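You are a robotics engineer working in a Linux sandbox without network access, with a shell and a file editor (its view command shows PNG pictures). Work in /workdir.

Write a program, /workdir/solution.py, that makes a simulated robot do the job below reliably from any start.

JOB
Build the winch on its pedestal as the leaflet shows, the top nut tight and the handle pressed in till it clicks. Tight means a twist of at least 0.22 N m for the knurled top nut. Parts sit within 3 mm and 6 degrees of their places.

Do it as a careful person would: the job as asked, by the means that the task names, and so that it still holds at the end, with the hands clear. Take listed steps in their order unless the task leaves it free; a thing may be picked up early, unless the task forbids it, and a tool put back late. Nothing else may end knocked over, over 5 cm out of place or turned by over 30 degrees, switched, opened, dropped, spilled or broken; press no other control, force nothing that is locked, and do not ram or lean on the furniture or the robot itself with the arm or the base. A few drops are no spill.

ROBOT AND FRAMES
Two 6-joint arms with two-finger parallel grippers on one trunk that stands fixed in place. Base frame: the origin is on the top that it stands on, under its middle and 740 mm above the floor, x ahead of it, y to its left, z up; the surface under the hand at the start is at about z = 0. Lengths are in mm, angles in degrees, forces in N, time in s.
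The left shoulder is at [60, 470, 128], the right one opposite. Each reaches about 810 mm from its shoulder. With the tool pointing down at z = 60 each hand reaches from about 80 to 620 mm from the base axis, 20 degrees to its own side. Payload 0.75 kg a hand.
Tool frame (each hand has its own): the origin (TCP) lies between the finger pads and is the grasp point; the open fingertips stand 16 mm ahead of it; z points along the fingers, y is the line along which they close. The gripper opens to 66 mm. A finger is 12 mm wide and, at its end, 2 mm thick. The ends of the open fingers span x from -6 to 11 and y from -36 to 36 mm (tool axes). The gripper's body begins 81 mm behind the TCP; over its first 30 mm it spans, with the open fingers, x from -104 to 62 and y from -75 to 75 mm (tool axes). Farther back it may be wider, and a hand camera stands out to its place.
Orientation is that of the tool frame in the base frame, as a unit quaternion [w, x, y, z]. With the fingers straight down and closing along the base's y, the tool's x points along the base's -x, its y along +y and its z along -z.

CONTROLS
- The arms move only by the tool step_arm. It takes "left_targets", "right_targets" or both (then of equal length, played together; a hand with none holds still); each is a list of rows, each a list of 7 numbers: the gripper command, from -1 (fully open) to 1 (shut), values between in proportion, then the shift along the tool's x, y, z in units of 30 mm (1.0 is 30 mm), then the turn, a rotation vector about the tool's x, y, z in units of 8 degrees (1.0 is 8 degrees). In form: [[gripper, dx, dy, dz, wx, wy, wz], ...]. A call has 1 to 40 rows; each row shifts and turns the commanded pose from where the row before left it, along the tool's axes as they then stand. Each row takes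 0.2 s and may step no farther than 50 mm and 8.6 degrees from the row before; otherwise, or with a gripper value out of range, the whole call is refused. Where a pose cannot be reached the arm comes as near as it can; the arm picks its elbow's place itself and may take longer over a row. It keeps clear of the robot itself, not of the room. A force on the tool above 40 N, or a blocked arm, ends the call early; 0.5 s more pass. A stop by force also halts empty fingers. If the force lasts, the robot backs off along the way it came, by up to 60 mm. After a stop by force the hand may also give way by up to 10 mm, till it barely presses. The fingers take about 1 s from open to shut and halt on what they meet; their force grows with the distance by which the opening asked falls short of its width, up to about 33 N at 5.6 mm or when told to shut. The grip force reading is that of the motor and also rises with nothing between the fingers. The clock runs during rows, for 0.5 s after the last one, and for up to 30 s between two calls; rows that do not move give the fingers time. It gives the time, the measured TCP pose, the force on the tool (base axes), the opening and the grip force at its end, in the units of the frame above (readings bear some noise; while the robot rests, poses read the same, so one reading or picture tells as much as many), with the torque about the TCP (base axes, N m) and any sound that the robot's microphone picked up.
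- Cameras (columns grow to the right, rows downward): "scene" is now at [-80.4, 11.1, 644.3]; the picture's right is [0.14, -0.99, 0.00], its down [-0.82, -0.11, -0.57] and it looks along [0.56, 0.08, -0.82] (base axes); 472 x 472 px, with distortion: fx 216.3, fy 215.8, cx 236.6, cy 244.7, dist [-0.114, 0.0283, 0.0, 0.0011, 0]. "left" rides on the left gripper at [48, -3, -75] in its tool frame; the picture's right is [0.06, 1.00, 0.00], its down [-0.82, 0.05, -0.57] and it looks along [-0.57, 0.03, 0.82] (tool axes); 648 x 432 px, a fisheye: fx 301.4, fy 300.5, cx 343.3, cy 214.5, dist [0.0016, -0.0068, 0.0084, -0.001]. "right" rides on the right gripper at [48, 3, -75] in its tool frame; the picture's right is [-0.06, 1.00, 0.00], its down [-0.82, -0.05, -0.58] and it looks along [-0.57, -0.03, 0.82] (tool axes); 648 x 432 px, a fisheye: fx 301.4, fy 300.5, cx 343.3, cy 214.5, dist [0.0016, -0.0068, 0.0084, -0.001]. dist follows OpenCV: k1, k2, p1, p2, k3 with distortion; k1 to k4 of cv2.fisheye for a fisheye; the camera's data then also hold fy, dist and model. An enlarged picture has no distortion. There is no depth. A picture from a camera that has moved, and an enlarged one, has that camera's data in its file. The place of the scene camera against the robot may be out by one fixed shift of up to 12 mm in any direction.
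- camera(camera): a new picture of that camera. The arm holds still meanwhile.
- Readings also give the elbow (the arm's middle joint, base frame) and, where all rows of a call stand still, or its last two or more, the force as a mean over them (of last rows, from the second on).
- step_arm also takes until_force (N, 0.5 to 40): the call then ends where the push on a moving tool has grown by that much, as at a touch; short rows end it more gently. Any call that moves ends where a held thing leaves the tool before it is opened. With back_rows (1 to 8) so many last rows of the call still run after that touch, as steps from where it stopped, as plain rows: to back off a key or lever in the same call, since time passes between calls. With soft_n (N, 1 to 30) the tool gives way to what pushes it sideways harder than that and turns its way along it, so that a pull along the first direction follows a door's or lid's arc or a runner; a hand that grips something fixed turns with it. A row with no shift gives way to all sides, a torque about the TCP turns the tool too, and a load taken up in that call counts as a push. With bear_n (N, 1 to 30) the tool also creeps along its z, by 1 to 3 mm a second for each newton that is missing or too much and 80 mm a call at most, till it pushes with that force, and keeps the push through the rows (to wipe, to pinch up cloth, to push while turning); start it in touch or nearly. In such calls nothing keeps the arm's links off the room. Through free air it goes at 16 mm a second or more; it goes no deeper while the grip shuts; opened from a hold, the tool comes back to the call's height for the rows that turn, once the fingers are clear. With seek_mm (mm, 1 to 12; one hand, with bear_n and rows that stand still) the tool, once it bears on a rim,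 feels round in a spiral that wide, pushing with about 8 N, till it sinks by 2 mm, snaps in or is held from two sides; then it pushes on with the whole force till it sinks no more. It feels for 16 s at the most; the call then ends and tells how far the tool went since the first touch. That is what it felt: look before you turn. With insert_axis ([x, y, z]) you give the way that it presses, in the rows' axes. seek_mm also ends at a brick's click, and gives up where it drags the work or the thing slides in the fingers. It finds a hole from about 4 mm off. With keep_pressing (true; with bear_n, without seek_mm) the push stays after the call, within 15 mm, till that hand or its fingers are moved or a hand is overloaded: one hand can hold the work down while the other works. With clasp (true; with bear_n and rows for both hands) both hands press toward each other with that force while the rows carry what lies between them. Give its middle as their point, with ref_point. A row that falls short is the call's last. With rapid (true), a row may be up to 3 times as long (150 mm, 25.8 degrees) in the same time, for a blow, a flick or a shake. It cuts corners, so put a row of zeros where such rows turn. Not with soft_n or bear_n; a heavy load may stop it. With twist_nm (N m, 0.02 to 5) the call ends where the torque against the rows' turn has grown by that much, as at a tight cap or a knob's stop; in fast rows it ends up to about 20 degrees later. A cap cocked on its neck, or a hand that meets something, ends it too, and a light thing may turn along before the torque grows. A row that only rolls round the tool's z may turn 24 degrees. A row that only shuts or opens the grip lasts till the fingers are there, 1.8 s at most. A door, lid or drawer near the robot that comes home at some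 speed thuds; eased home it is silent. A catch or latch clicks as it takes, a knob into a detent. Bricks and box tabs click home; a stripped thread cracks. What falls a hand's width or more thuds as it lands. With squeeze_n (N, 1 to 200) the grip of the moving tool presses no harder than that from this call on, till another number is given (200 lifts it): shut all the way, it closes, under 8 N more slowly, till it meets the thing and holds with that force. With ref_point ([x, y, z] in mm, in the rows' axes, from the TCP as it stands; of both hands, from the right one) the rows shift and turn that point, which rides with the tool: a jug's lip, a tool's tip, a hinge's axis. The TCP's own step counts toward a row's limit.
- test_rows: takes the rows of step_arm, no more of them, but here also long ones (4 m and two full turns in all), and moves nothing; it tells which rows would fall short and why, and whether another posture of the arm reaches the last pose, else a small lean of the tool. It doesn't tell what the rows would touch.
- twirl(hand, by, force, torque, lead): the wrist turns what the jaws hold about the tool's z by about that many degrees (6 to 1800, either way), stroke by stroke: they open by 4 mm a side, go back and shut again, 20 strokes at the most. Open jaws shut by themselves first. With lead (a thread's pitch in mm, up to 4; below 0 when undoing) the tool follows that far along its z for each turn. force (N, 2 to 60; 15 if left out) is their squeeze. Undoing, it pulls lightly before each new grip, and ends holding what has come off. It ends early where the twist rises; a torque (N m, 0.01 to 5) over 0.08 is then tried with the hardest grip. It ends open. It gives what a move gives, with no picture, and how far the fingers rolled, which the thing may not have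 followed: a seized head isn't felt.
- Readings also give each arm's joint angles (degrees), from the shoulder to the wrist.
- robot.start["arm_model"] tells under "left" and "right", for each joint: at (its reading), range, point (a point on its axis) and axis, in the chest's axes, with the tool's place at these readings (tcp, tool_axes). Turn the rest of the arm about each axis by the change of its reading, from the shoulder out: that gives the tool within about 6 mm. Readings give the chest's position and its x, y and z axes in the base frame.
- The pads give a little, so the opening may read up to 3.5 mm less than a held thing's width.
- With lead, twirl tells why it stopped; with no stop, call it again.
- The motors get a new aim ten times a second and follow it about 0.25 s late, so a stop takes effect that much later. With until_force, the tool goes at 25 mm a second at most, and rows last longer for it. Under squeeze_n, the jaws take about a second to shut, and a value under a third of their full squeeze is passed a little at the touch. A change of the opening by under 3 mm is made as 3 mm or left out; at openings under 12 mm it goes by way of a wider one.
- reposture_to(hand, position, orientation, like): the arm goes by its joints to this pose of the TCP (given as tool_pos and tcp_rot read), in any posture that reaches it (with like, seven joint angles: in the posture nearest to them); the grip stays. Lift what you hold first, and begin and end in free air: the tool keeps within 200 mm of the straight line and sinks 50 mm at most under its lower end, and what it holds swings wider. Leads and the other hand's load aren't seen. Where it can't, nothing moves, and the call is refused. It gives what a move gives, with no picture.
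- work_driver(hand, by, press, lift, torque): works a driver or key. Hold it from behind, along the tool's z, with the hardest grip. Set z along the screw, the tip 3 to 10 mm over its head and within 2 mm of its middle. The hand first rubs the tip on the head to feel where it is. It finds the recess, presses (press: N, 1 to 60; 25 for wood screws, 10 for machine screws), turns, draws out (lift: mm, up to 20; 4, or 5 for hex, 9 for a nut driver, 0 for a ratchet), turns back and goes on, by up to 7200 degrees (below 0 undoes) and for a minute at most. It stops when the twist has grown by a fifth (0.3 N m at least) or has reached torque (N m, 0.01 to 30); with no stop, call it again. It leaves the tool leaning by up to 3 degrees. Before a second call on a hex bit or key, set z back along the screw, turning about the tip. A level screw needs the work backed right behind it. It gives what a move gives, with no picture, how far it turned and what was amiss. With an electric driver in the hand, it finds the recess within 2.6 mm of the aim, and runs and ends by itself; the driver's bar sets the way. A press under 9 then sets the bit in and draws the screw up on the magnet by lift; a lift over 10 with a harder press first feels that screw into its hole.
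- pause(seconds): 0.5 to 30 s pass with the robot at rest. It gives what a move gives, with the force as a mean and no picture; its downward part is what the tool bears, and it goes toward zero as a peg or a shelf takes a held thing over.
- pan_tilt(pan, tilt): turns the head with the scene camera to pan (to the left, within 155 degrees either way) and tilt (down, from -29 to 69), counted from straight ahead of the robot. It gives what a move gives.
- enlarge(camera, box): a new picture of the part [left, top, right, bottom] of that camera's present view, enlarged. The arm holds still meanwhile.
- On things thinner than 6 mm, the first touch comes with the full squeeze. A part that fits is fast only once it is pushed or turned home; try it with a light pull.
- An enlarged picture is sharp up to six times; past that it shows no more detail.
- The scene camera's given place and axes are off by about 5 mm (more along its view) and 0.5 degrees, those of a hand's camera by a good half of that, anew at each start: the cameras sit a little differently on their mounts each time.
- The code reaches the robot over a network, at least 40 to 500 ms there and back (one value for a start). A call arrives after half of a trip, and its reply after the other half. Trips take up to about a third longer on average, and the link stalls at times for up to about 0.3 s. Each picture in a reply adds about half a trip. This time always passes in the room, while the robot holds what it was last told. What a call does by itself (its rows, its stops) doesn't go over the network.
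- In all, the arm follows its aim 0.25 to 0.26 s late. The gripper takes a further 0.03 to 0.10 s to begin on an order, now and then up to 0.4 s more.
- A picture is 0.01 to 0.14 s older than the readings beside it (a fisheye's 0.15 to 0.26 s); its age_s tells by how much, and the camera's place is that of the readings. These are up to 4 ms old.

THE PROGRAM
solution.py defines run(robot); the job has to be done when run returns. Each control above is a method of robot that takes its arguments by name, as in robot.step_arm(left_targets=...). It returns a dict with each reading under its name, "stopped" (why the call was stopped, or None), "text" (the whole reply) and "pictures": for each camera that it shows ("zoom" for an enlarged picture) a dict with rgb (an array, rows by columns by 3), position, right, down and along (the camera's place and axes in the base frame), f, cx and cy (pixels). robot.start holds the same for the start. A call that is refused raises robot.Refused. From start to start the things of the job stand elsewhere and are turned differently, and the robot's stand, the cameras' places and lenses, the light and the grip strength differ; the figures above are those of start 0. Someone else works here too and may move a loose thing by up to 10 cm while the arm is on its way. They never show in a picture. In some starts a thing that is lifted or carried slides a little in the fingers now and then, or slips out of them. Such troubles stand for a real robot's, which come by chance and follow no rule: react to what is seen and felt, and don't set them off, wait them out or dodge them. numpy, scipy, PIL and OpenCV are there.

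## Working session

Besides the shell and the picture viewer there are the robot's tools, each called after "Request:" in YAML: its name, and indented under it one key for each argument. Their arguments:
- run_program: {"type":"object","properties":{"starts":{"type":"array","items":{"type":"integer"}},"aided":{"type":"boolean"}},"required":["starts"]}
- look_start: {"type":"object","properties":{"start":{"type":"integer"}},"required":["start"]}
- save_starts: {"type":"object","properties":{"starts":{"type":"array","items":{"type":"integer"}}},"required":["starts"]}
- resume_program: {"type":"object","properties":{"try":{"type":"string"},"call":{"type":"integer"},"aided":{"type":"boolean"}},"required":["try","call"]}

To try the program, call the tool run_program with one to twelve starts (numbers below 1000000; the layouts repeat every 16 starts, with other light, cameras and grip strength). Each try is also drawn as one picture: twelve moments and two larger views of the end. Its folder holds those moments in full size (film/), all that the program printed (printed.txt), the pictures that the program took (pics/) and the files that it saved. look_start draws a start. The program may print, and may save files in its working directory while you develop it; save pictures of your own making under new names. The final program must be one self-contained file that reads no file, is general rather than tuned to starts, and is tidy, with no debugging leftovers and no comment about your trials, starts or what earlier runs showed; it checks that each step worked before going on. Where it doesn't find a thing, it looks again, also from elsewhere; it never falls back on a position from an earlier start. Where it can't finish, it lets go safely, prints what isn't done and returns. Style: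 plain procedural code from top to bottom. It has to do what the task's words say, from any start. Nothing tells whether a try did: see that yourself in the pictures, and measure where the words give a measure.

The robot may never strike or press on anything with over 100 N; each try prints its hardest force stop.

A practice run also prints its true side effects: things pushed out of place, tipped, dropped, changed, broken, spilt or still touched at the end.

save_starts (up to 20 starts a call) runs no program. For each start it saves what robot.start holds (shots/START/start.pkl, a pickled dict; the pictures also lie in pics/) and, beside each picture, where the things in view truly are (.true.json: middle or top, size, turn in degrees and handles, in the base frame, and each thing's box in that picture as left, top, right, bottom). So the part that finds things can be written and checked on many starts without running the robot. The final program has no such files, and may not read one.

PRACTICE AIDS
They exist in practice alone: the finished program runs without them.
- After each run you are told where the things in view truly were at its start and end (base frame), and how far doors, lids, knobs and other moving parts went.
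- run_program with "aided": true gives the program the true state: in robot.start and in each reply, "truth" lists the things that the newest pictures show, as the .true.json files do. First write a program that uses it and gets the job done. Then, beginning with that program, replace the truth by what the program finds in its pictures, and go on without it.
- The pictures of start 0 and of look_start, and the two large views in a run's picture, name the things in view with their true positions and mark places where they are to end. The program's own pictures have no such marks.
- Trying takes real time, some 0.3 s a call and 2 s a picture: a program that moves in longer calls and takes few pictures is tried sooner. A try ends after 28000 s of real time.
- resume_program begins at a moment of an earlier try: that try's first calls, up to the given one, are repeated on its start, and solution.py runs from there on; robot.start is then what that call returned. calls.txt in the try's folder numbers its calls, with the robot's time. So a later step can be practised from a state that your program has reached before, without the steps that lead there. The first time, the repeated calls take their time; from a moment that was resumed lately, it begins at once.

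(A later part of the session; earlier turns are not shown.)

```bash
cd /workdir; cat src/85_hunt.py src/90_run.py t/drop.py t/m_rec2.py
```

```text
# ---------------------------------------------------------------- finding a part that has fallen or been moved

def attitudes(kind):
    """Turns that cover all the ways in which a part may lie."""
    alike = KINDS[kind].get('alike')
    step, spins = (18, range(0, 360, 18)) if alike == 360 else (11.25, (0, 7.5, 15) if kind == 'gear' else (0,))
    return np.array([about(2, way) @ about(1, lean) @ about(2, spin)
                     for lean in np.arange(0, 91 if kind in EITHER_WAY_UP else 181, step)
                     for way in np.linspace(0, 360, 1 + int(360 / step * np.sin(np.radians(lean))), endpoint=False)
                     for spin in spins])


def spread_edges(picture, thing, at, spacing):
    """A thing's pose in a camera's frame, its visible edges, about so far apart in the picture, and their weight."""
    seen = inv(picture['pose']) @ at
    edges = visible_edges(thing, at, inv(seen)[:3, 3])
    cells = np.round(project(picture, carry(seen, edges[:, :3])) / picture['scale'] / spacing)
    edges = edges[np.unique(cells @ (1, 1000), return_index=True)[1]]
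    return seen, edges, len(edges) ** 0.25


def rough_poses(pictures, thing, point, cell):
    """The few poses of a part, in any attitude and up to 20 cells from a point, that match some pictures best."""
    kind = thing['kind']
    poses = shift(*point) @ attitudes(kind) @ shift(*-middle_of(kind))
    grid = cell * np.array(list(itertools.product(range(-20, 21), repeat=3)))
    slides = [pixels(picture, point + grid) - pixels(picture, point) for picture in pictures]
    scores, cells = np.zeros(len(poses)), {}
    for k, at in enumerate(poses):
        total = 0
        for index, picture in enumerate(pictures):
            seen, edges, weight = spread_edges(picture, thing, at, 3 * cell)
            match, shrink = match_map(picture, seen, edges, 30 * cell * picture['scale'])
            if index not in cells:
                cells[index] = np.clip(np.round(slides[index] / shrink).astype(int) + len(match) // 2, 0,
                                       len(match) - 1) @ (1, len(match))
            total = total + weight * match.ravel()[cells[index]]
        scores[k], poses[k] = total.max(), shift(*grid[total.argmax()]) @ at
    scores *= np.interp(sunk(thing, poses), (2, 8), (1, 0.3))
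    axes, best = poses[:, :3, (0 if KINDS[kind].get('alike') == 360 else 2):3], []
    for attempt in range(16 if kind == 'pawl' else 10):
        best.append(scores.argmax())
        scores[norm(axes - axes[best[-1]], axis=(1, 2)) < 0.3] = -9
    return poses[best]


def sunk(thing, at):
    """How deep the most of a part at this pose would be inside other things."""
    points = carry(at, part_balls(thing['kind'])[:, :3])
    return -np.median(distances(np.insert(points, 3, 0, axis=-1), known_blocks(thing)), axis=-1)


def polished(pictures, thing, at, cell):
    """A rough pose improved by ever smaller random trials, and how well it matches."""
    middle, random = shift(*middle_of(thing['kind'])), np.random.default_rng(0)
    for fine, step in itertools.product((cell, cell / 2, cell / 4), (1.2, 0.8, 0.5, 0.3)):
        x = random.normal(size=(6, 120)) * (np.arange(120) > 0) * fine * step
        turns = x[3:] * 80 / size_of(thing['kind'])
        tries = at @ middle @ shift(*x[:3]) @ about(0, turns[0]) @ about(1, turns[1]) @ about(2, turns[2]) @ inv(middle)
        matches = np.zeros(len(tries))
        for picture in pictures:
            _, edges, weight = spread_edges(picture, thing, at, 3 * fine)
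            matches += weight * match_poses(picture, inv(picture['pose']) @ tries, edges, fine * picture['scale'])
        at = tries[matches.argmax()]
    return at, matches.max()


def landed(kind, at):
    """A part's pose, raised or lowered onto the top or the pedestal if it is near to either."""
    gaps = np.array(LEVELS) - carry(at, part_balls(kind)[:, :3])[:, 2].min()
    lower = gaps[abs(gaps).argmin()]
    return shift(0, 0, lower * (abs(lower) < 6)) @ at


def shows_step(pictures, at):
    """Whether the feeder's ring stands out over the root of its arm, as it does on its upper side alone."""
    arc = circle(22.7, 9, count=120)[np.r_[-5:5]]
    return any(np.median(nearest_edges(picture, *edge_pixels(picture, inv(picture['pose']) @ at, arc), 8)[1]) > 0.014
               for picture in pictures)


def any_pose(pictures, thing, point):
    """The pose of a part that may lie anyhow round a point, from pictures from two sides, and the share of its edges
    met. Where it can be, the part is taken to lie squarely, and on the top or on the pedestal."""
    kind, middle = thing['kind'], middle_of(thing['kind'])
    cell, spin = max(size_of(kind) / 21, 0.6), 12 if 'alike' in KINDS[kind] else 0.01
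    for picture in pictures:
        picture['scale'] = picture['f'] / carry(inv(picture['pose']), point)[2]
    at = surest(polished(pictures, thing, at, cell) for at in rough_poses(pictures, thing, point, cell))[0]
    at, share = measure(pictures, dict(thing, pose=at), [6, 6, 6, 12, 12, spin], pivot=middle)
    square = landed(kind, squared(kind, at))
    tilt, turns = (3, (0,)) if abs(square[2, 2]) < 0.5 else (0.01, np.arange(-9, 10, 3) * (spin > 1))
    square, square_share = surest(measure(pictures, dict(thing, pose=square), [6, 6, 6, tilt, tilt, spin], search,
                                          about(2, turns), middle) for search in (3, 0))
    if square_share > share - 0.1:
        at, share = square, max(share, square_share)
    if kind == 'feeder' and abs(at[2, 2]) > 0.7:
        at = at @ upturned(kind) if at[2, 2] < 0 else at
        at = at if shows_step(pictures, at) else at @ upturned(kind)
        at, share = measure(pictures, dict(thing, pose=at), [1, 1, 1, 0.01, 0.01, 3], pivot=middle)
    return landed(kind, at), share * (sunk(thing, at) < 5)


def traces_of(views, thing):
    """Points where some overviews show a blob of a part's colour that no known thing explains, the likeliest first."""
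    kind, blocks = thing['kind'], known_blocks()
    colour, rest = PAINT[kind][0], min(radius_of(kind), height_of(kind) / 2)
    warm = pedestal_blocks() + furniture_blocks(('rack', 'stand')) if colour not in ('brass', 'yellow') else []
    points = np.stack(np.meshgrid(np.arange(-50, 750, 4.0), np.arange(-570, 700, 4.0),
                                  rest + np.array([0, 10, 20, 30, 45, 70, 100, 130, 160, POST_TOP])), -1).reshape(-1, 3)
    apart = distances(np.insert(points, 3, 0, axis=1), blocks)
    points = points[(apart > -3) & (apart < rest + 8)]
    points = np.resize(points, (len(points) // 1000 + 1, 1000, 3))
    blur = 0.55 * MAP_SCALE * np.sqrt(radius_of(kind) * size_of(kind))
    total, seen = 0, 0.5
    for view in views:
        free = np.float32(free_pixels(view, [b for b in blocks if b not in warm]))
        shows = np.maximum(colour_map(view, colour) * free, np.float32(0.7) * colour_map(view, 'not mat') * free_pixels(view, blocks))
        near, around = (cv2.GaussianBlur(np.dstack([shows / 255, free]), (0, 0), sigma) for sigma in (blur, 2 * blur + 12))
        spots = pixels(view, points)
        weight = sample(near[..., 1], spots)
        total, seen = total + weight * sample(near[..., 0] - around[..., 0] / (around[..., 1] + 0.05), spots), seen + weight
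    points = points.reshape(-1, 3)
    merit = (total / seen).ravel() * np.interp(norm(points[:, :2] - thing['pose'][:2, 3], axis=1), (60, 300), (1, 0.6))
    for name, place in JOB['absent']:
        merit[norm(points - place, axis=1) < 15 * (name == kind)] *= 0.3
    traces = []
    while merit.max() > 0.02 and len(traces) < 5:
        traces.append(points[merit.argmax()])
        merit[norm(points[:, :2] - traces[-1][:2], axis=1) < max(size_of(kind), 15)] = 0
    return traces


def pin_down(thing, point, least):
    """Looks closely from two sides for a part that may lie anyhow round a point. Tells whether it is there."""
    kind, size = thing['kind'], size_of(thing['kind'])
    h, pictures = 'left' if point[1] > 0 else 'right', []
    around = np.vstack([circle(1.4 * size + 18, point[2] + z, point[:2], 12)[:, :3] for z in (-15, 15)])
    park(OTHER[h])
    for attempt in range(2):
        face(h, point, np.array((130, 170)) + 2 * size, unlike=[picture['pose'][:3, 3] for picture in pictures])
        pictures.append(snap(h, carry(inv(camera_pose(h, ARM[h]['q'])), around), 0))
        note_keep(pictures[-1], True)  #D
    at, share = any_pose(pictures, thing, point)
    note('pin down', kind, point, carry(at, middle_of(kind)), 'lean', lean_of(at), 'share', share)  #D
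    twins = [other for other in JOB['things'] if other['kind'] == kind and other['state'] in ('loose', 'built')
             and norm(carry(other['pose'], middle_of(kind)) - carry(at, middle_of(kind))) < 6]
    if share < 0.4 or twins:
        JOB['absent'].append((kind, point))
    elif share > least:
        thing.update(pose=at, state='loose')
    return thing['state'] == 'loose'


def fell_in(thing):
    """Tells whether a part that was lost over the seat of the present step has come to rest on it."""
    step = STEPS[JOB['done']]
    if step['kind'] != thing['kind'] or is_done(step):
        return False
    last, seat = thing['pose'], seat_of(step)
    if norm((last - seat)[:2, 3]) < 40 and last[2, 3] > seat[2, 3] - 5:
        h = 'left' if seat[1, 3] > 0 else 'right'
        park(OTHER[h])
        thing.update(pose=seat @ about(2, heading((inv(seat) @ last)[:, 0]) * (step['kind'] != 'pawl')), state='built', step=step)
        if not inspect(h, thing, False):
            thing.update(pose=last, state='lost')
    return thing['state'] == 'built'


def lost_things():
    return [thing for thing in JOB['things'] if thing['state'] == 'lost']


def fear_lost():
    """Whatever is lost may lie anywhere, also on top of the post."""
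    size = max([size_of(thing['kind']) if thing['kind'] != 'handle' else 70 for thing in lost_things()], default=0)
    anywhere = [block(300, 0, 5, 1.7 * size, 0, 600, 800), block(*JOB['pedestal'][:2, 3], 15 + size / 2, POST_TOP + size)]
    JOB['feared'] = anywhere if size else []


def hunt():
    """Looks for the lost parts: round where they were last seen, on their seats, and then all over the top."""
    first = [thing['pose'][:2, 3] + aside for thing in lost_things()[:1] for aside in ((0, 0), (70, 70), (-70, -70))]
    views = []
    for lookouts, least in [(first, 0.65)] + ROUNDS:
        views += tour(lookouts) if lost_things() else []
        for thing in lost_things():
            below = carry(thing['pose'], middle_of(thing['kind'])) - (0, 0, 0.4 * size_of(thing['kind']))
            for point in traces_of(views, thing) + [below] if thing['kind'] != 'handle' else ():
                with contextlib.suppress(Trouble):
                    if pin_down(thing, point, least - 0.12):
                        break
            if thing['state'] == 'lost':
                fell_in(thing)
        recognise(views, least)
        if views: note_views(views)  #D
def clear_hands():
    """Sets what a hand still holds back down, and draws both arms back."""
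    for h in HANDS:
        if ARM[h]['thing']:
            park(OTHER[h])
            set_down(h, ARM[h]['thing']['pose'])
    for h in sorted(HANDS, key=lambda h: -hand_pose(h)[2, 3]):
        park(h)


def persist(action, *arguments):
    """Does a step. After a mishap it clears the hands, looks for what is lost and tries again in another way."""
    JOB['tried'] = []
    for attempt in range(10):
        try:
            if attempt:
                fear_lost()
                clear_hands()
                hunt()
                JOB['feared'] = []
            return action(*arguments)
        except (Trouble, JOB['robot'].Refused) as trouble:
            reason = str(trouble)
            note('TROUBLE', reason)  #D
            note_state('trouble')  #D
    raise Trouble(reason)


def size_up(handle):
    """The handle lies in the way till the last step, so its pose has to be known well from the first."""
    if handle['state'] == 'lost':
        raise Trouble('no handle is to be seen')
    look_closely('left' if carry(handle['pose'], grip_point('handle'))[1] > 0 else 'right', handle)


def get_ready():
    """Finds the pedestal, learns where the hands truly are, and finds the parts."""
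    JOB['unknown'] = unsurveyed(190, 500)
    clear_hands()
    find_pedestal()
    JOB['unknown'] = unsurveyed(140, JOB['pedestal'][0, 3] + 190)
    for h in HANDS:
        find_fingers(h)
        calibrate(h)
        park(h)
    views = survey()
    JOB['unknown'] = strange_blocks(views) + JOB['unknown'][1:] * missing('leaflet')
    note('strange', len(JOB['unknown']), list(JOB['furniture']))  #D
    persist(size_up, JOB['things'][-1])


def build(first=0):
    for number, step in enumerate(STEPS[first:], first):
        kind, JOB['done'] = step['kind'], number
        note_state('step%02d' % number)  #D
        if kind == 'drum':
            persist(make_way)
        if kind == 'deep jaw':
            persist(turn_to, built('drum'), 90)
        persist(fit_part, step)
        if kind in ('feeder', 'handle'):
            persist(turn_to, built(kind), step['seat'][3])
        if kind == 'nut':
            persist(tighten, built(kind))
    JOB['done'] = len(STEPS)


def run(robot):
    wake_up(robot)
    try:
        get_ready()
        build()
    except (Trouble, robot.Refused) as trouble:
        print('Not done: %s. Still to fit: %s.' % (trouble, ', '.join(step['kind'] for step in STEPS[JOB['done']:])))
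    try:
        clear_hands()
    except (Trouble, robot.Refused) as trouble:
        print('The hands could not be cleared: %s.' % trouble)
    note_end()  #D
NAMES={'gear pin':'pin','drum washer':'washer','roller cage':'cage','stripper ring':'ring','feeder arm':'feeder','knurled top nut':'nut','lock-in handle':'handle'}
def let_fall(h,thing,goal,rng,early=0.3):
    """practice only: the fingers open somewhere on the way"""
    arm=ARM[h]
    if rng.random()<early:
        way=list(line(h,hand_pose(h),shift(0,0,6)@hand_pose(h))); k=0; aims=[arm['aim']]*2
    else:
        way=route(h,goal,all_obstacles()); aims=spaced(h,[arm['aim']]+[q+droop(h,q)[0] for q in way],0.7)
        aims=aims+aims[-1:]*3; k=int(rng.integers(1,len(aims)-1))
        while k>36: play(h,aims[:20]); aims=aims[20:]; k-=20
    part=[arm['aim']]+aims[:k+2]; tools=chain(h,part)[2]
    steps=[six_of(inv(a)@b)/[30,30,30,8,8,8] for a,b in zip(tools,tools[1:])]
    grip=float(np.clip(1-(arm['width']+7)/33,-1,1))
    reply=JOB['robot'].step_arm(**{h+'_targets':[[1.0 if i<k else grip]+s.tolist() for i,s in enumerate(steps)]})
    arm['aim'],arm['grip']=part[-1],grip; take_readings(reply); note_call(h,reply)
    if reply['stopped']: arm['aim'],arm['adrift']=arm['q']+droop(h,arm['q'])[0],True
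    at=pose_of(thing); note('DROPPED',thing['kind'],at[:3,3]-JOB['pedestal'][:3,3],k)
    part_with(h,at,'lost'); return at
def run(robot):
    wake_up(robot)
    seed=int(abs(sum(robot.start['left_tool_pos']))*10); rng=np.random.default_rng(seed)
    get_ready(); failed=[]; todo={}
    def cycle(k):
        step=STEPS[k]
        for attempt in range(10):
            if is_done(step): return
            plan=choose(step)
            if 'relay' not in plan and not todo[k] and not any(t['kind']==step['kind'] for t in lost_things()): return
            if fetch(plan):
                h,th=plan['hand'],plan['thing']; todo[k]=max(todo[k]-1,0)
                goal=joints_for(h,shift(0,0,step['clear']+14)@seat_of(step)@about(2,plan['seat_spin'])@inv(ARM[h]['holds']))
                if ARM[h]['adrift']: reposture(h,ARM[h]['aim'])
                if step['kind'] in('pin','spindle','handle') and rng.random()<0.3: travel(h,goal); let_fall(h,th,goal,rng,1)
                else: let_fall(h,th,goal,rng,0.1)
                raise Trouble('the %s was let fall'%th['kind'])
        raise Trouble('too many moves')
    for k,n in ((16,2),(15,2),(13,1),(0,2),(18,2),(19,2),(10,1),(16,1),(15,1)):
        if any(f[0]==k for f in failed): continue
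        JOB['done']=k; todo[k]=n
        if k==0: things=[t for t in JOB['things'] if t['kind']=='pin']; things[1]['state']='built'; things[1]['step']=None; things[1]['step']=dict(on='x')
        try: persist(cycle,k)
        except (Trouble,robot.Refused) as e:
            failed.append((k,STEPS[k]['kind'],str(e))); note('GAVE UP',k,str(e))
            for t in lost_things(): t['state']='gone'
            JOB['feared']=[]
            try: clear_hands()
            except Trouble: break
    try: clear_hands()
    except Trouble: pass
    print('failed',failed); DBG['troubles']=[t for t in DBG['troubles'] if 'let fall' not in t]; note_end()
```

```bash
cd /workdir; cat src/65_survey.py
```

```text
# ---------------------------------------------------------------- surveying the top

def overview(h, point):
    """A picture of the top round a point as if a hand's camera looked straight down, put together from enlarged ones."""
    at = camera_pose(h, ARM[h]['q'])
    xs, ys = (np.arange(v + VIEW_REACH, v - VIEW_REACH, -1 / MAP_SCALE) for v in point[:2])
    total, weights = np.zeros((len(xs), len(ys), 3), np.float32), np.zeros((len(xs), len(ys), 1), np.float32)
    for rows, columns in itertools.product((slice(len(xs) // 2 + 20), slice(len(xs) // 2 - 20, None)), repeat=2):
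        picture = snap(h, carry(inv(at), [(xs[rows][i], ys[columns][j], 0) for i in (0, -1) for j in (0, -1)]), 0)
        free = np.uint8(uncovered(picture, np.dstack(np.meshgrid(*map(np.arange, picture['rgb'].shape[1::-1]))), 1))
        layers = np.dstack([picture['rgb'], np.minimum(cv2.distanceTransform(free, cv2.DIST_L1, 3), 30)]).astype(np.float32)
        layers = top_view(picture, layers, xs[rows], ys[columns], 0)
        total[rows, columns] += layers[..., :3] * layers[..., 3:]
        weights[rows, columns] += layers[..., 3:]
    x, y, z = at[:3, 3]
    return dict(rgb=np.uint8(total / np.maximum(weights, 1e-6) + 0.5), fingers=np.uint8(weights[..., 0] < 1), camera=h,
                pose=shift(x, y, z) @ about(2, -90) @ about(0, 180), f=z * MAP_SCALE,
                cx=(ys[0] - y) * MAP_SCALE, cy=(xs[0] - x) * MAP_SCALE)


def tour(lookouts):
    """Overviews of the top round some points, each by the nearer hand."""
    views = []
    for x, y in lookouts:
        h = 'left' if y > 0 else 'right'
        try:
            park(OTHER[h])
            face(h, np.array([x, y, 0]), (460,), (85, 75, 65, 55))
        except Trouble:
            continue
        views.append(overview(h, (x, y)))
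    return views


def colour_map(view, colour):
    """How much each pixel of an overview looks like a colour, from 0 to 255."""
    if colour not in view:
        level = tones(dict(view))
        mat = (view['fingers'] == 0) & (level[..., 1] < -0.08)
        usual = np.median(level[mat], 0) if mat.any() else np.zeros(3, np.float32)
        mat = np.float32(mat & (norm((level - usual)[..., 1:], axis=2) < 0.1))[..., None]
        level -= (cv2.blur(level * mat, (91, 91)) + 1e-3 * usual) / (cv2.blur(mat, (91, 91))[..., None] + 1e-3)
        for name, (mean, spread) in COLOURS.items():
            unlike = 1 - np.exp(-0.5 * (((level - np.float32(mean)) / np.float32(spread)) ** 2).sum(2))
            view[name] = np.uint8(255 * (unlike if name == 'not mat' else 1 - unlike ** 2))
    return view[colour]


def cropped(view, points):
    """The part of an overview round some points."""
    spots = pixels(view, points)
    (left, top), (right, bottom) = np.clip([spots.min(0) - 50, spots.max(0) + 50], 0, None).astype(int)
    return dict(view, rgb=view['rgb'][top:bottom, left:right], fingers=view['fingers'][top:bottom, left:right],
                cx=view['cx'] - left, cy=view['cy'] - top)


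def outline_of(kind, grow):
    """The outline of a piece of furniture, grown by so much, as pairs of points at its foot and top."""
    if kind == 'leaflet':
        points = carry(about(1, -63), polygon(both_sides([(-grow, 210 + grow), (99, 210 + grow)]), 0, 8)[:, :3])
        return np.stack([points[points[:, 2] < 80]] * 2, 1)
    blocks = np.array(FURNITURE[kind], float)
    halves = blocks[:, 3:5] + 0.85 * blocks[:, 5:6]
    pairs = np.vstack([np.stack([polygon(b[:2] + (half + grow) * both_sides([(1, 1), (-1, 1)]), z, 10)[:, :3]
                                 for z in (0, b[6])], 1) for b, half in zip(blocks, halves) if half[1] > 5])
    return pairs[((abs(pairs[:, :1, :2] - blocks[:, :2]) - halves).max(2).min(1) > 3) | (grow < 0)]


def pattern_of(kind, lying):
    """Where a thing shows a colour and where it shows none: the colour, a weight, and rows of points of which the least
    coloured counts."""
    if kind in FURNITURE:
        colour = 'white' if kind == 'leaflet' else 'wood'
        return [(colour, 1, outline_of(kind, -3).reshape(-1, 1, 3)), (colour, -1, outline_of(kind, 4))]
    if kind == 'handle':
        knob = np.vstack([circle(10, z, (KNOB, 0), 4) for z in (48, 60, 80, 100, 115)])[:, None, :3]
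        bar = np.array([[(x, 0, 21 + 0.08 * x)] for x in range(20, 180, 16)] + [[(x, 0, z)] for x in (-9, 9) for z in (8, 22)])
        beside = np.array([[(x, 18 * s, 21 + 0.08 * x), (x, 0, 21 + 0.08 * x + 16 * s), (x, 0, 21 + 0.08 * x - 16 * s)]
                           for x in (40, 90, 140) for s in (-1, 1)] + [[(-22, 0, 22)] * 3])
        return [('red', 0.6, knob), ('steel', 0.5, bar), ('steel', -0.3, beside),
                ('red', -0.2, np.array([[(KNOB, 0, 130)], [(KNOB, 0, 30)]]))]
    (colour, *rings), radius, height = PAINT[kind], radius_of(kind), height_of(kind)
    if lying:
        box = both_sides([(1, 1), (-1, 1)])
        inside, outside = (carry(shift(0, 0, height / 2) @ about(0, 90), polygon(box * size, 0, height / 4)[:, :3])
                           for size in ((radius / 2, height / 2 - 2), (radius + 3, height / 2 + 3)))
        return [(colour, 1, inside[:, None]), ('not mat', -1, outside[:, None])]
    if kind == 'pawl':
        inside, outside = (polygon(both_sides(PAWL_TOP) * size, 14, 4)[:, None, :3] for size in ((0.8, 0.5), (1.3, 1.9)))
        return [(colour, 1, inside), ('not mat', -1, outside)]
    inside = [circle(r, z, count=12) for r, z in rings] + [segment((28, 0, 4), (50, 0, 4))] * (kind == 'feeder')
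    outside = [circle(radius + 3, z, count=12)[:, :3] for z in (height * (kind == 'pin'), height)]
    return [(colour, 1, np.vstack(inside)[:, None, :3]), ('not mat', -1, np.stack(outside, 1))]


def grounded(kind, poses):
    """Poses raised or lowered till the part just touches the top."""
    balls = part_balls(kind)
    return shift(0, 0, (balls[:, 3] - carry(poses, balls[:, :3])[..., 2]).max(-1)) @ poses


def ways_to_rest(kind, lying):
    turns = about(2, np.arange(0, 360, 6 if kind in FURNITURE else 15))
    if kind == 'handle':
        rolls, pitches = np.meshgrid(np.arange(-180, 180, 15), np.arange(-15, 16, 7.5))
        return grounded(kind, (turns[:, None, None] @ about(1, pitches) @ about(0, rolls)).reshape(-1, 4, 4))
    if lying:
        return grounded(kind, turns @ about(0, 90))
    return turns if kind in ('pawl', 'feeder', *FURNITURE) else turns[:1]


def colour_match(views, pattern, poses):
    """How well the free parts of some overviews show a thing's pattern at each of these poses."""
    if len(poses) > 2000:
        return np.concatenate([colour_match(views, pattern, half) for half in np.array_split(poses, 2)])
    total = 0
    for colour, weight, points in pattern:
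        places = carry(poses, points.reshape(-1, 3))
        value, count = 0.002, 0.01
        for view in views:
            spots = pixels(view, places)
            free = sample(view['free'], spots)
            value, count = value + free * sample(colour_map(view, colour), spots) / 255, count + free
        total = total + weight * (value / count).reshape(len(poses), len(points), -1).min(2).mean(1)
    return total


def likely_poses(view, others, kind, lying, count):
    """The poses in which a thing's pattern best matches an overview, and some others with it, each with its match."""
    pattern, rests, random = pattern_of(kind, lying), ways_to_rest(kind, lying), np.random.default_rng(0)
    colour, _, points = pattern[0]
    marks = np.vstack([points[::3, 0] for *_, points in pattern])
    freedom = np.array([1, 1, *[0.7 * (kind == 'handle')] * 3, 60 / np.ptp(marks)])
    rows, columns = np.nonzero((colour_map(view, colour) * view['free'])[::3, ::3] > 150)
    if not len(rows):
        return []
    spots = random.integers(len(rows), size=min(3 * len(rows) * len(rests), 20000))
    rests = random.choice(rests, len(spots))
    eye, anchors = view['pose'][:3, 3], carry(rests, random.choice(points, len(spots)))[:, 0]
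    rays = np.c_[view['cy'] - 3 * rows[spots], view['cx'] - 3 * columns[spots]] / view['f']
    poses = shift(*(eye[:2] + rays * (eye[2] - anchors[:, 2:]) - anchors[:, :2]).T, 0) @ rests
    poses = poses[np.argsort(-colour_match([view], pattern, poses))[:1000]]
    matches = colour_match([view] + others, pattern, poses)
    poses, found = poses[np.argsort(-matches)[:(matches > 0.2).sum()]], []
    while len(poses) and len(found) < count:
        best = poses[0]
        for size in (12, 8, 6, 4, 4, 3, 3, 2, 2, 1, 0.5)[6 * (np.ptp(marks) < 150):]:
            x, y, z, *angles = size * freedom[:, None] * random.normal(size=(6, 100)) * (np.arange(100) > 0)
            middle = shift(*carry(best, marks.mean(0)))
            tries = shift(x, y, z) @ middle @ about(0, angles[0]) @ about(1, angles[1]) @ about(2, angles[2]) @ inv(middle) @ best
            matches = colour_match([view] + others, pattern, tries)
            best = tries[matches.argmax()]
        found.append((matches.max(), best))
        for done in (poses[0], best):
            poses = poses[norm(carry(poses, marks.mean(0)) - carry(done, marks.mean(0)), axis=1) > 15]
    return found


def free_pixels(view, blocks):
    """The pixels of an overview that neither the fingers nor these obstacles cover."""
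    free = np.zeros_like(view['fingers'])
    cv2.fillConvexPoly(free, pixels(view, WORK_AREA).astype(np.int32), 1)
    free = np.pad((free > view['fingers'])[1:-1, 1:-1], 1).astype(np.uint8)
    for x, y, turn, length, width, radius, top in blocks:
        rim = circle(radius + 2, 0, count=16)[:, :3]
        rim += np.sign(rim) * (length, width, 0)
        outline = carry(shift(x, y, np.array([0, min(top, 0.8 * view['pose'][2, 3])])) @ about(2, turn), rim)
        cv2.fillConvexPoly(free, cv2.convexHull(pixels(view, outline.reshape(-1, 3)).astype(np.int32)), 0)
    return free


def strange_pixels(view):
    """The free pixels of an overview that show something big which is not the mat."""
    other = np.uint8(colour_map(view, 'not mat') > 180) & view['free']
    return cv2.morphologyEx(other, cv2.MORPH_OPEN, np.ones((int(45 * MAP_SCALE),) * 2, np.uint8))


def missing(kind):
    if kind in FURNITURE:
        return kind not in JOB['furniture']
    return sum(thing['kind'] == kind and thing['state'] == 'lost' for thing in JOB['things'])


def sightings_of(views, kind):
    """Where some overviews may show a thing of a kind, each with its merit: by the colours, for a part by its edges too,
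    and more if a second overview agrees."""
    long, guesses, found = kind in ('handle', *FURNITURE), [], []
    for view in views:
        others = [other for other in views if other is not view and long]
        for lying in (False, True)[kind == 'spindle':1 + (kind in ('pin', 'spindle'))]:
            guesses += [(*guess, view) for guess in likely_poses(view, others, kind, lying, 1 + missing(kind))]
    if long:
        return [(match + 0.3 * (kind in FURNITURE), kind, at) for match, at, _ in guesses]
    guesses = sorted(guesses, key=lambda guess: -guess[0])[:8 + 6 * missing(kind)]
    if kind in IN_RACK and 'rack' in JOB['furniture']:
        guesses += [(0.7, JOB['furniture']['rack'] @ shift(0, y, z) @ about(0, roll), view)
                    for y, z, roll in IN_RACK[kind] for view in views]
    for match, at, view in guesses:
        points = carry(at, part_balls(kind)[:, :3])
        if uncovered(view, pixels(view, points)).mean() > 0.7:
            at, share = refined([cropped(view, points)], dict(kind=kind, pose=at, state='loose'), 6)
            note('guess', kind, at[:3, 3], lean_of(at), match, share)  #D
            found.append(((match + share) / 2, at, view))
    agreeing = [[second for second, place, other in found if other is not view and norm((place - at)[:3, 3]) < 10]
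                for _, at, view in found]
    return [(0.6 * merit + 0.4 * min(max(seconds + [merit - 0.15]), merit), kind, at)
            for (merit, at, _), seconds in zip(found, agreeing)]


def times_absent(kind, point):
    """How often a kind of part has been looked for in vain at a point."""
    return sum(kind == name and norm((point - place)[:2]) < (45 if kind == 'handle' else 8) for name, place in JOB['absent'])


def recognise(views, least):
    """Notes those of the missing things that some overviews show. What is seen best has the first claim to its place."""
    for group in BIGGEST_FIRST:
        for view in views if any(missing(kind) for kind in group) else ():
            view['free'] = free_pixels(view, furniture_blocks(['leaflet']) if 'handle' in group else known_blocks())
            if group in BIGGEST_FIRST[-2:]:
                view['free'] &= 1 - cv2.dilate(strange_pixels(view), np.ones((int(30 * MAP_SCALE),) * 2, np.uint8))
        finds, claimed = [find for kind in group if missing(kind) for find in sightings_of(views, kind)], []
        finds = [(merit - 0.15 * times_absent(kind, at[:3, 3]), kind, at) for merit, kind, at in finds]
        for merit, kind, at in sorted(finds, key=lambda find: -find[0]):
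            if merit > least and kind in FURNITURE:
                JOB['furniture'].setdefault(kind, at)
            elif merit > least and missing(kind):
                middle = carry(at, middle_of(kind))
                if all(norm((middle - other)[:2]) > radius + 8 for other, radius in claimed):
                    note('find', kind, middle, lean_of(at), merit)  #D
                    claimed.append((middle, max(radius_of(kind), 15 * toppled(kind, at))))
                    thing = next(thing for thing in JOB['things'] if thing['kind'] == kind and thing['state'] == 'lost')
                    thing.update(pose=at, state='loose')
                    thing['merit'] = merit  #D


def strange_blocks(views):
    """Obstacles for the places where every overview that takes them in shows something big and unknown."""
    cells = np.array([(x, y, 0) for x in range(200, 780, 30) for y in range(-560, 700, 30)], float)
    seen = strange = 0
    for view in views:
        view['free'], spots = free_pixels(view, known_blocks()), pixels(view, cells[None])
        seen, strange = seen + sample(view['free'], spots)[0], strange + sample(strange_pixels(view), spots)[0]
    return [block(x, y, 25, 200) for x, y, _ in cells[(seen > 0) & (strange == seen)]]


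def unsurveyed(height, far):
    """Obstacles for a top that has not been looked over: what lies on it, and what may stand beyond far."""
    return [block(300, 0, 5, height, 0, 600, 800), block(far + 250, 0, 5, 280, 0, 250, 800)]


def survey():
    """Looks for the things all over the top, and again from other places while parts are missing."""
    views = []
    for lookouts, least in ROUNDS:
        if lost_things():
            views += tour(lookouts)
            recognise(views, least)
            note_views(views)  #D
    return views
```

```bash
cd /workdir; cat src/70_plan.py; cat dev/pd.py dev/st.py
```

```text
# ---------------------------------------------------------------- choosing grips

def grip_pose(kind, lean, turn, side=0, lying=False):
    """The hand's pose in a part's frame: the camera side toward the heading turn, the fingers leaning that way, and
    the middle of as much pad as reaches over the part on the part's axis. The handle's bar may be taken from a side.
    A lying part is taken farther down its length, and with the fingers' ends no deeper than its underside."""
    hand = about(1, -lean) @ about(0, 180)
    if kind == 'drum':
        return shift(0, 0, 59) @ about(2, turn) @ hand @ shift(-3, 0, -7)
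    if kind == 'knob':
        return shift(KNOB, 0, 74) @ about(2, turn) @ hand @ shift(-3, 0, -9.5)
    u, v = (w.ravel() for w in np.meshgrid(np.linspace(0, 1, 21), np.linspace(0, 1, 33)))
    pad = np.c_[(1 - u) * (1 - v), u * (1 - v), u * v, (1 - u) * v] @ PAD
    pad = carry(hand, np.insert(pad, 1, 0, axis=1))
    lowest, bite = pad[:, 2].min(), min(height_of(kind) - 2, 19) if lying else KINDS[kind]['bite']
    middle = np.average(pad[:, 0], weights=(pad[:, 2] < lowest + bite) * (1 - v))
    if lying:
        deepest = (pad[:, 0] * np.sign(lean)).max() - (3 if kind == 'pawl' else radius_of(kind) - 1)
        middle = np.sign(lean) * max(middle * np.sign(lean), deepest)
    top = shift(*grip_point(kind))
    if kind == 'handle':
        top = top @ about(1, -4.5) @ about(0, side) @ shift(0, 0, 6.5)
    return top @ about(2, turn) @ shift(-middle, 0, -bite - lowest) @ hand


def new_grip(kind, at, width, dislike, skews=(0,), draw=None):
    """A grip: the hand's pose on the part, the part's width there, how much less it is liked than the best, and by how
    much the part may lie askew to it, for the shutting fingers to turn. The fingers give so much when they let go, and
    come and go from above, or else along themselves, draw times as far."""
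    return dict(grip=at, width=width, opening=min(width + 11 + max(skews) / 6, 66), dislike=dislike, skews=skews,
                give=30 if kind == 'handle' else 10, draw=draw or {'drum': 1.5, 'handle': 1}.get(kind))


def grips_for(kind, leans=None):
    """The grips with which a kind of part is put in."""
    shape = KINDS[kind]
    leans = leans or shape['leans']
    grips = [new_grip(kind, grip_pose(kind, lean, turn, side), BAR_THICKNESS if side else shape['width'],
                      leans.index(lean) * min(0.5, 4 / len(leans)), draw=(kind == 'handle') / np.cos(np.radians(lean)))
             for lean in leans for turn in shape.get('turns', (0,)) for side in ((0, 90, -90) if kind == 'handle' else (0,))]
    if kind == 'handle':
        hand, knob = hand_balls(shape['width'] + 11), part_balls(kind)[-6:]
        grips = [grip for grip in grips if (cdist(knob[:, :3], carry(grip['grip'], hand[:, :3])) - hand[:, 3]).min() > 25]
    return grips


def grips_lying(kind, leans):
    """The grips for a part that has toppled."""
    shape = KINDS[kind]
    skews = (0, -4, 4, -8, 8, -12, 12, -16, 16) if kind == 'pawl' else (0, -3, 3)
    return [new_grip(kind, grip_pose(kind, lean, turn, lying=True), shape['width'], 0, skews, 1)
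            for lean in leans for turn in shape.get('turns', (0,))]


def grips_endwise(kind):
    """The grips that take a toppled part by its two ends; a small one also with the very corners of the fingers."""
    spots = ((-3, 0), (0.5, 0), (-1, 4), (-1, -4)) if kind in ('pin', 'pawl') else ((radius_of(kind) - 10, 0),)
    hand = about(1, -90) @ about(2, -90) @ shift(-3, 0, -16)
    return [new_grip(kind, about(2, turn) @ shift(*spot, height_of(kind) / 2) @ hand, height_of(kind), 2 + 4 * (k > 0), draw=1)
            for turn in (range(0, 360, 15) if KINDS[kind].get('alike') == 360 else (0,))
            for k, spot in enumerate(spots) if height_of(kind) < 40]


def grips_inverted(kind):
    """The grips for a part that lies upside down: across it, or across its wall where it is too wide."""
    shape = KINDS[kind]
    aside, deeper, width = shape.get('wall', (0, 0, shape['width']))
    return [new_grip(kind, upturned(kind) @ shift(0, side * aside, -deeper) @ grip_pose(kind, lean, turn), width, abs(lean) / 15, draw=1)
            for lean in (0, 15, -15, 30, -30) for turn in shape.get('turns', (0,)) for side in ((1, -1) if aside else (1,))]


def grips_to_move(kind, at):
    """The grips with which a kind of part can be carried from this pose to a better place."""
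    if inverted(kind, at):
        return grips_inverted(kind)
    if toppled(kind, at) and kind != 'drum':
        shaft = [new_grip(kind, shift(4 * np.sign(lean), 0, -down) @ grip_pose(kind, lean, 0, lying=True), 16, 2, draw=1)
                 for lean in (60, -60, 90, -90, 120, -120) for down in (35, 65) if kind == 'spindle']
        return grips_lying(kind, RIGHTING_LEANS + (75, -75, 90, -90, 105, -105)) + grips_endwise(kind) + shaft
    grips = grips_for(kind, None if kind == 'drum' else ALL_LEANS)
    if kind == 'gear':
        return [dict(grip, skews=(0, -7.5, 7.5)) for grip in grips]
    if kind == 'pawl':
        grips += [new_grip(kind, shift(-3, 0, 0) @ grip_pose(kind, lean, turn), 8, 1 + abs(lean) / 20, (0, -15, 15, -30, 30))
                  for lean in ALL_LEANS for turn in (0, 180)]
    if kind == 'handle':
        grips += [new_grip(kind, grip_pose('knob', lean, side * (90 + askew)), 30, 2)
                  for lean in range(-135, 136, 15) for side in (-1, 1) for askew in (0, -15, 15, -30, 30)]
    return grips


def shunned(h, grip):
    """How much less a grip is liked for having failed at this step."""
    return 6 * sum(h == plan['hand'] and np.allclose(grip['grip'], plan['grip']) for plan in JOB['tried'])


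def backed_off(grip, hand, distance):
    """A gripping pose drawn back along the way by which the fingers come and go."""
    return hand @ shift(0, 0, -distance * grip['draw']) if grip['draw'] else shift(0, 0, distance) @ hand


def lift_for(kind):
    return {'spindle': 55, 'handle': 35}.get(kind, 25)


def ease(h, hands, width, obstacles, theirs=()):
    """How well an arm does at each row of hand poses: by the clearance and the joints' room, or below zero."""
    q = joints_for(h, hands)
    room = np.minimum(joint_room(q), (q[..., 2] - 22) / 2).min(1)
    score = np.full(len(q), -99.0)
    ok = (np.nan_to_num(room, nan=-1) > 2) & (np.ptp(q, axis=1).max(1) < 90)
    if ok.any():
        clear = clearance(h, q[ok].reshape(-1, 6), width, obstacles, tips=4, theirs=theirs).reshape(ok.sum(), -1).min(1)
        score[ok] = np.where(clear > 4, np.minimum(clear, 12) + np.interp(room[ok], (2, 6, 20), (0, 2.5, 5)), clear - 50)
    return score


def less(score, dislike):
    """Scores lowered, yet so that what can be done stays above zero."""
    return np.where(score > 0, np.maximum(score - dislike, 0.1), score)


def best_of(plans):
    return max(filter(None, plans), key=lambda plan: plan['score'], default=None)


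def gripping(thing, at, grip):
    """The hand's pose for a grip on a part at this pose, raised a little where the fingers' ends would meet what the
    part lies on."""
    hands = at @ grip['grip']
    ends = carry(hands, hand_balls(grip['opening'])[:12, :3])
    apart = distances(np.insert(ends, 3, 0, axis=-1), all_obstacles(thing)).min(-1)
    return shift(0, 0, np.clip(0.5 - apart, 0, 2 if toppled(thing['kind'], at.reshape(-1, 4, 4)[0]) else 4)) @ hands


def pick_option(h, thing, at, grip):
    """The best way to take a part that lies at this pose with a given grip: the score, and the turn into a like
    pose that the part has to be given in thought."""
    kind = thing['kind']
    turns, skews = (v.ravel() for v in np.meshgrid(like_turns(kind, 10), grip['skews']))
    spins = about(2, turns + skews)
    if toppled(kind, at) and kind in EITHER_WAY_UP:
        spins, skews = np.vstack([spins, upturned(kind) @ spins]), np.tile(skews, 2)
    hands = gripping(thing, at @ spins, grip)
    way = [backed_off(grip, hands, d) for d in (0, 15, 35)] + [shift(0, 0, lift_for(kind)) @ hands]
    score = less(ease(h, np.stack(way, 1), grip['opening'], all_obstacles(thing)), abs(skews) / 12 + 8 * abs(hands[:, 2, 1]))
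    return score.max(), spins[score.argmax()]


def built(kind):
    """The topmost part of a kind on the pedestal."""
    return max((thing for thing in [JOB['base']] + JOB['things'] if thing['kind'] == kind and thing['state'] == 'built'),
               key=lambda thing: thing['pose'][2, 3])


def seat_of(step):
    x, y, z, turn = step['seat']
    return built(step['on'])['pose'] @ shift(x, y, z) @ about(2, turn)


def press_option(h, thing, at, holder_q):
    """The best pose, and its score, in which an arm's shut fingers stand on the head of the handle at this pose
    while the other arm holds its bar."""
    leans, turns = (v.ravel() for v in np.meshgrid((0, 15, -15, 30, -30, 42), np.arange(0, 360, 20)))
    hands = at @ shift(0, 0, height_of('handle')) @ about(2, turns) @ about(1, -leans) @ about(0, 180) @ shift(-3, 0, -16)
    obstacles = all_obstacles(thing) + [b for b in part_blocks('handle', at) if norm(b[:2] - at[:2, 3]) > 40]
    score = ease(h, np.stack([shift(0, 0, z) @ hands for z in (0, 30)], 1), 0, obstacles,
                 arm_balls(OTHER[h], holder_q[None], 20)[0]) - abs(leans) / 8
    return score.max(), hands[score.argmax()]


def place_option(h, thing, step, grip):
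    """The best way to put a part in with a given grip: the score, the turn on its seat, and how high to let go."""
    kind = thing['kind']
    obstacles = all_obstacles(thing)
    spins = np.arange(-180, 180, 15) if kind == 'handle' else like_turns(kind)
    seats = seat_of(step) @ about(2, spins)
    hands = seats @ grip['grip']
    score, release = np.full(len(hands), -99.0), np.zeros(len(hands))
    for height in step['release']:
        todo = np.flatnonzero(score < 0)
        if len(todo):
            way = [shift(0, 0, z) @ hands[todo] for z in np.linspace(height, step['clear'] + 14, 2 + int(step['clear'] / 30))]
            way.append(backed_off(grip, way[0], 30))
            score[todo] = ease(h, np.stack(way, 1), grip['width'] + grip['give'] - 4, obstacles)
            release[todo] = height
    for k in np.flatnonzero(score > 0) if kind == 'handle' else ():
        pressing = press_option(OTHER[h], thing, seats[k], joints_for(h, hands[k]))[0]
        score[k] = max(score[k] + pressing - abs(spins[k]) / 30, 1) if pressing > 0 else -1
    score = less(score, 0.2 * release)
    return score.max(), spins[score.argmax()], release[score.argmax()]


def place_options(thing, step):
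    """All the ways in which a hand can put a part in."""
    options = []
    for h, grip in itertools.product(HANDS, grips_for(thing['kind'])):
        score, spin, release = place_option(h, thing, step, grip)
        if score > 0:
            options.append(dict(grip, hand=h, score=score - grip['dislike'] - shunned(h, grip), seat_spin=spin, release=release))
    return options


def direct_plan(thing, at, places):
    """The best way to take a part from this pose and put it in with one and the same grip."""
    picks = [(place, *pick_option(place['hand'], thing, at, place)) for place in places]
    return best_of(dict(place, thing=thing, score=place['score'] + score, ease=score, spin=spin)
                   for place, score, spin in picks if score > 0)


def takings_of(thing):
    """All the ways in which a hand can take a part from where it lies, the best first."""
    picks = [(h, grip, *pick_option(h, thing, thing['pose'], grip)) for grip in grips_to_move(thing['kind'], thing['pose'])
             for h in HANDS]
    return sorted((dict(grip, thing=thing, hand=h, spin=spin, ease=score, score=score - grip['dislike'] - shunned(h, grip))
                   for h, grip, score, spin in picks if score > 0), key=lambda taking: -taking['score'])


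def free_places(thing, upright):
    """Resting poses for a part in the open, upright or as it lies, those within easy reach of both hands first."""
    kind, at = thing['kind'], thing['pose']
    rests = about(2, np.arange(0, KINDS[kind].get('alike', 1), 45))
    if kind == 'handle':
        rests = np.vstack([rests @ shift(-BALANCE, 0, 16) @ about(0, roll) for roll in (90, -90) if roll * at[2, 1] > -45])
    elif not upright:
        lying = squared(kind, at) if toppled(kind, at) else about(1, 90)
        rests = grounded(kind, about(2, np.arange(0, 360, 45)) @ shift(*-carry(lying, middle_of(kind))) @ lying)
    x, y, way = (v.ravel() for v in np.meshgrid(range(140, 520, 25), range(-300, 480, 25), range(len(rests))))
    poses, balls = shift(x, y, 0) @ rests[way], part_balls(kind)[::2]
    high = np.insert(carry(shift(0, 0, 1e4) @ poses, balls[:, :3]), 3, balls[:, 3], axis=2)
    free = distances(high, [b[:6] + [2e4] for b in all_obstacles(thing)]).min(1)
    merit = np.minimum(free, 70) - 0.25 * np.max([norm(np.c_[x, y] - SHOULDER[h][:2], axis=1) for h in HANDS], 0)
    order, chosen = np.argsort(-merit, kind='stable'), []
    for k in order[free[order] > 12]:
        if len(chosen) < 25 * len(rests) and all(np.hypot(x[k] - x[j], y[k] - y[j]) > 45 or way[k] != way[j] for j in chosen):
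            chosen.append(k)
    return poses[chosen]


def relay_plan(thing, places, least, upright=True):
    """The best way to set a part down in the open, where a hand can take it again and bring it to one of some places,
    if any are given; both times with some least ease."""
    takings, plans = [taking for taking in takings_of(thing) if taking['ease'] > least], []
    for at in free_places(thing, upright) if takings else ():
        onward = direct_plan(thing, at, places) if places else dict(score=0, ease=99)
        for taking in takings if onward and onward['ease'] > least else ():
            score, spin = pick_option(taking['hand'], thing, at, dict(taking, skews=(0,)) if upright else taking)
            if score > 0:
                plans.append(dict(taking, score=2 * taking['score'] + score + onward['score'], relay=at @ spin))
                break
        if len(plans) >= 8:
            break
    return best_of(plans)


def turnover_plan(thing):
    """The best way to turn a part over: one hand holds it out, the other takes it from the far side and sets it down."""
    kind, obstacles, plans = thing['kind'], all_obstacles(thing), []
    x, z, way, lean, spin = (v.ravel() for v in np.meshgrid((260, 340), (300, 380), (-30, 0, 30), (65, 90, 115), range(0, 360, 30)))

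    def ease_at(h, grip, poses):
        return ease(h, np.stack([poses @ grip['grip'] @ shift(0, 0, -d) for d in (0, 45)], 1), grip['opening'], obstacles)

    def fingers(grip):
        return carry(grip['grip'], hand_balls(grip['opening'])[:, :3])
    onwards = [dict(grip, grip=about(2, turn) @ grip['grip'], draw=1, spin=np.eye(4))
               for grip in grips_for(kind, (0, 15, -15)) for turn in like_turns(kind, 45)]
    for taking in takings_of(thing):
        h = taking['hand']
        meetings = shift(x, 0, z) @ about(2, way + 90 * TURN_SIGN[h]) @ about(1, lean) @ about(2, spin)
        giving = ease_at(h, taking, meetings)
        best = np.argsort(-giving)[:60]
        for onward in onwards:
            room = cdist(fingers(taking), fingers(onward)).min()
            score = np.minimum(giving[best], ease_at(OTHER[h], onward, meetings[best])) if room > 12 else np.zeros(1)
            if score.max() > 0:
                plans.append(dict(taking, score=taking['score'] + score.max() + min(room, 20) / 2, onward=onward,
                                  meeting=meetings[best[score.argmax()]]))
        if len(plans) >= 20:
            break
    plan = best_of(plans)
    for at in free_places(thing, True) if plan else ():
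        score, spin = pick_option(OTHER[plan['hand']], thing, at, plan['onward'])
        if score > 8:
            return dict(plan, relay=at @ spin)
    return None


def unblocking_plan(thing):
    """The best way to set aside a loose part that keeps the hands from this one."""
    plans, points = [], carry(thing['pose'], part_balls(thing['kind'])[:, :3])
    for other in JOB['things']:
        near = cdist(points, carry(other['pose'], part_balls(other['kind'])[:, :3])).min() < 60
        if near and other is not thing and other['state'] == 'loose':
            other['state'] = 'lost'
            freed = takings_of(thing)
            other['state'] = 'loose'
            plans.append(freed and relay_plan(other, None, 0, other['kind'] != 'spindle'))
    return best_of(plans)


def stroke_plan(thing, angle):
    """The grip with which a built part can be turned farthest toward an angle in one stroke, and how far."""
    kind, plans = thing['kind'], []
    spins = np.sign(angle) * np.arange(0, 360, 10)
    wanted = int(np.ceil(min(abs(angle), 130) / 10))
    for h, grip in itertools.product(HANDS, grips_for(kind)[:1 if kind == 'drum' else None]):
        hands = thing['pose'] @ about(2, spins) @ grip['grip']
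        score = ease(h, np.stack([hands, backed_off(grip, hands, 30)], 1), grip['opening'], all_obstacles(thing))
        q = joints_for(h, hands)
        score[(abs(q - np.roll(q, 1, 0)).max(1) > 28) | (abs(q[:, 5]) > 160)] = -1
        for start in range(36 if kind in ('drum', 'nut') else 1):
            ahead = np.minimum.accumulate(np.roll(score, -start)[:wanted + 1])
            count = (ahead > 0).sum() - 1
            if count > 0:
                plans.append(dict(grip, hand=h, score=3 * count + ahead[count] - grip['dislike'] - shunned(h, grip),
                                  spin=about(2, spins[start]), angle=np.sign(angle) * min(abs(angle), 10 * count)))
    if not plans:
        raise Trouble('no way to turn the %s' % kind)
    return best_of(plans)


exec(open('/workdir/dev/dr.py').read())
def pd_cases(run=45):
    out=[]
    for d in sorted(glob.glob('/workdir/runs/%03d_start*'%run)):
        n=int(d.split('start')[1]); st=None
        for l in open(d+'/log.txt'):
            m=re.search(r'STATE (trouble\d+)',l)
            if m: st=m[1]
            m=re.match(r'\[\s*(\d+)\s+\d+ p(\d+)\] pin down (.*?) \[(.*?)\] \[(.*?)\] lean (\S+) share (\S+)',l)
            if m: out.append(dict(run=run,n=n,t=int(m[1]),p=int(m[2]),kind=m[3],point=np.array(m[4].split(),float),mid=np.array(m[5].split(),float),lean=float(m[6]),share=float(m[7]),st=st))
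    return out
def pd_load(c):
    load(c['run'],c['n'],c['st']); P=[pickle.load(open('/workdir/runs/%03d_start%d/pk/%03d.pkl'%(c['run'],c['n'],c['p']-k),'rb')) for k in(2,1)]
    th=next((t for t in things(c['kind']) if t['state']=='lost'),None); return P,th
"""exec this, then load(run,start,name): offline planning state"""
import sys,os,glob,pickle; sys.path.insert(0,'/workdir/dev')
os.makedirs('/tmp/off',exist_ok=True); os.chdir('/tmp/off')
import lib; from lib import *
def load(run,start,name):
    A,J,t=pickle.load(open('/workdir/runs/%03d_start%s/%s.pkl'%(run,start,name),'rb'))
    ARM.clear(); ARM.update(A); JOB.clear(); JOB.update(J); patch(); return t
def patch():
    for k in('feared','absent','tried'): JOB.setdefault(k,[])
    for t in JOB['things']:
        t['step']=next((s for s in STEPS if s==t.get('step')),None)
def things(kind): return [t for t in JOB['things'] if t['kind']==kind]
def plan_picture(extra=(),name='/workdir/v/a.png',s=1.2):
    im=np.full((int(900*s),int(1300*s),3),255,np.uint8)
    P=lambda p:np.c_[(700-p[:,1])*s,(800-p[:,0])*s].astype(np.int32)
    for b in sorted(list(all_obstacles())+list(extra),key=lambda b:b[6]):
        x,y,turn,l,w,r,top=b
        rim=circle(max(r,.1),0,count=24)[:,:3]; rim+=np.sign(rim)*(l,w,0)
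        c=int(max(0,230-top*1.1)); q=P(carry(shift(x,y,0)@about(2,turn),rim))
        cv2.fillConvexPoly(im,q,(c,c,255) if any(b is u for u in JOB['unknown']) else (c,c,c)); cv2.polylines(im,[q],True,(0,0,0))
    for t in JOB['things']:
        if t['state']=='loose': cv2.putText(im,t['kind'],tuple(map(int,P(t['pose'][None,:3,3])[0]+(8,-8))),0,0.5,(200,0,0),1,cv2.LINE_AA)
    cv2.imwrite(name,im)
RUNOF={0:40,1:39,2:38,3:38,4:40,5:39,6:40,7:40,8:40,9:40,10:40,11:40,12:41,13:41,14:41,15:41}
def at_step(n,k,keep=None):
    """layout n as it would be before step k; keep: index among things of the part that is to remain loose"""
    load(RUNOF[n],n,'step00'); JOB['tried']=[]; JOB.setdefault('not there',[])
    for h in HANDS: ARM[h].update(q=PARK_POSTURE.copy(),aim=PARK_POSTURE.copy(),width=66)
    for s in STEPS[:k]:
        t=[t for i,t in enumerate(JOB['things']) if t['kind']==s['kind'] and t['state']=='loose' and i!=keep][0]
        t.update(pose=seat_of(s)@shift(0,0,-6*(s['kind']=='nut')),state='built',step=s)
def views_of(run,n,name='views'):
    V,T=pickle.load(open('/workdir/runs/%03d_start%d/%s.pkl'%(run,n,name),'rb')); return V
```

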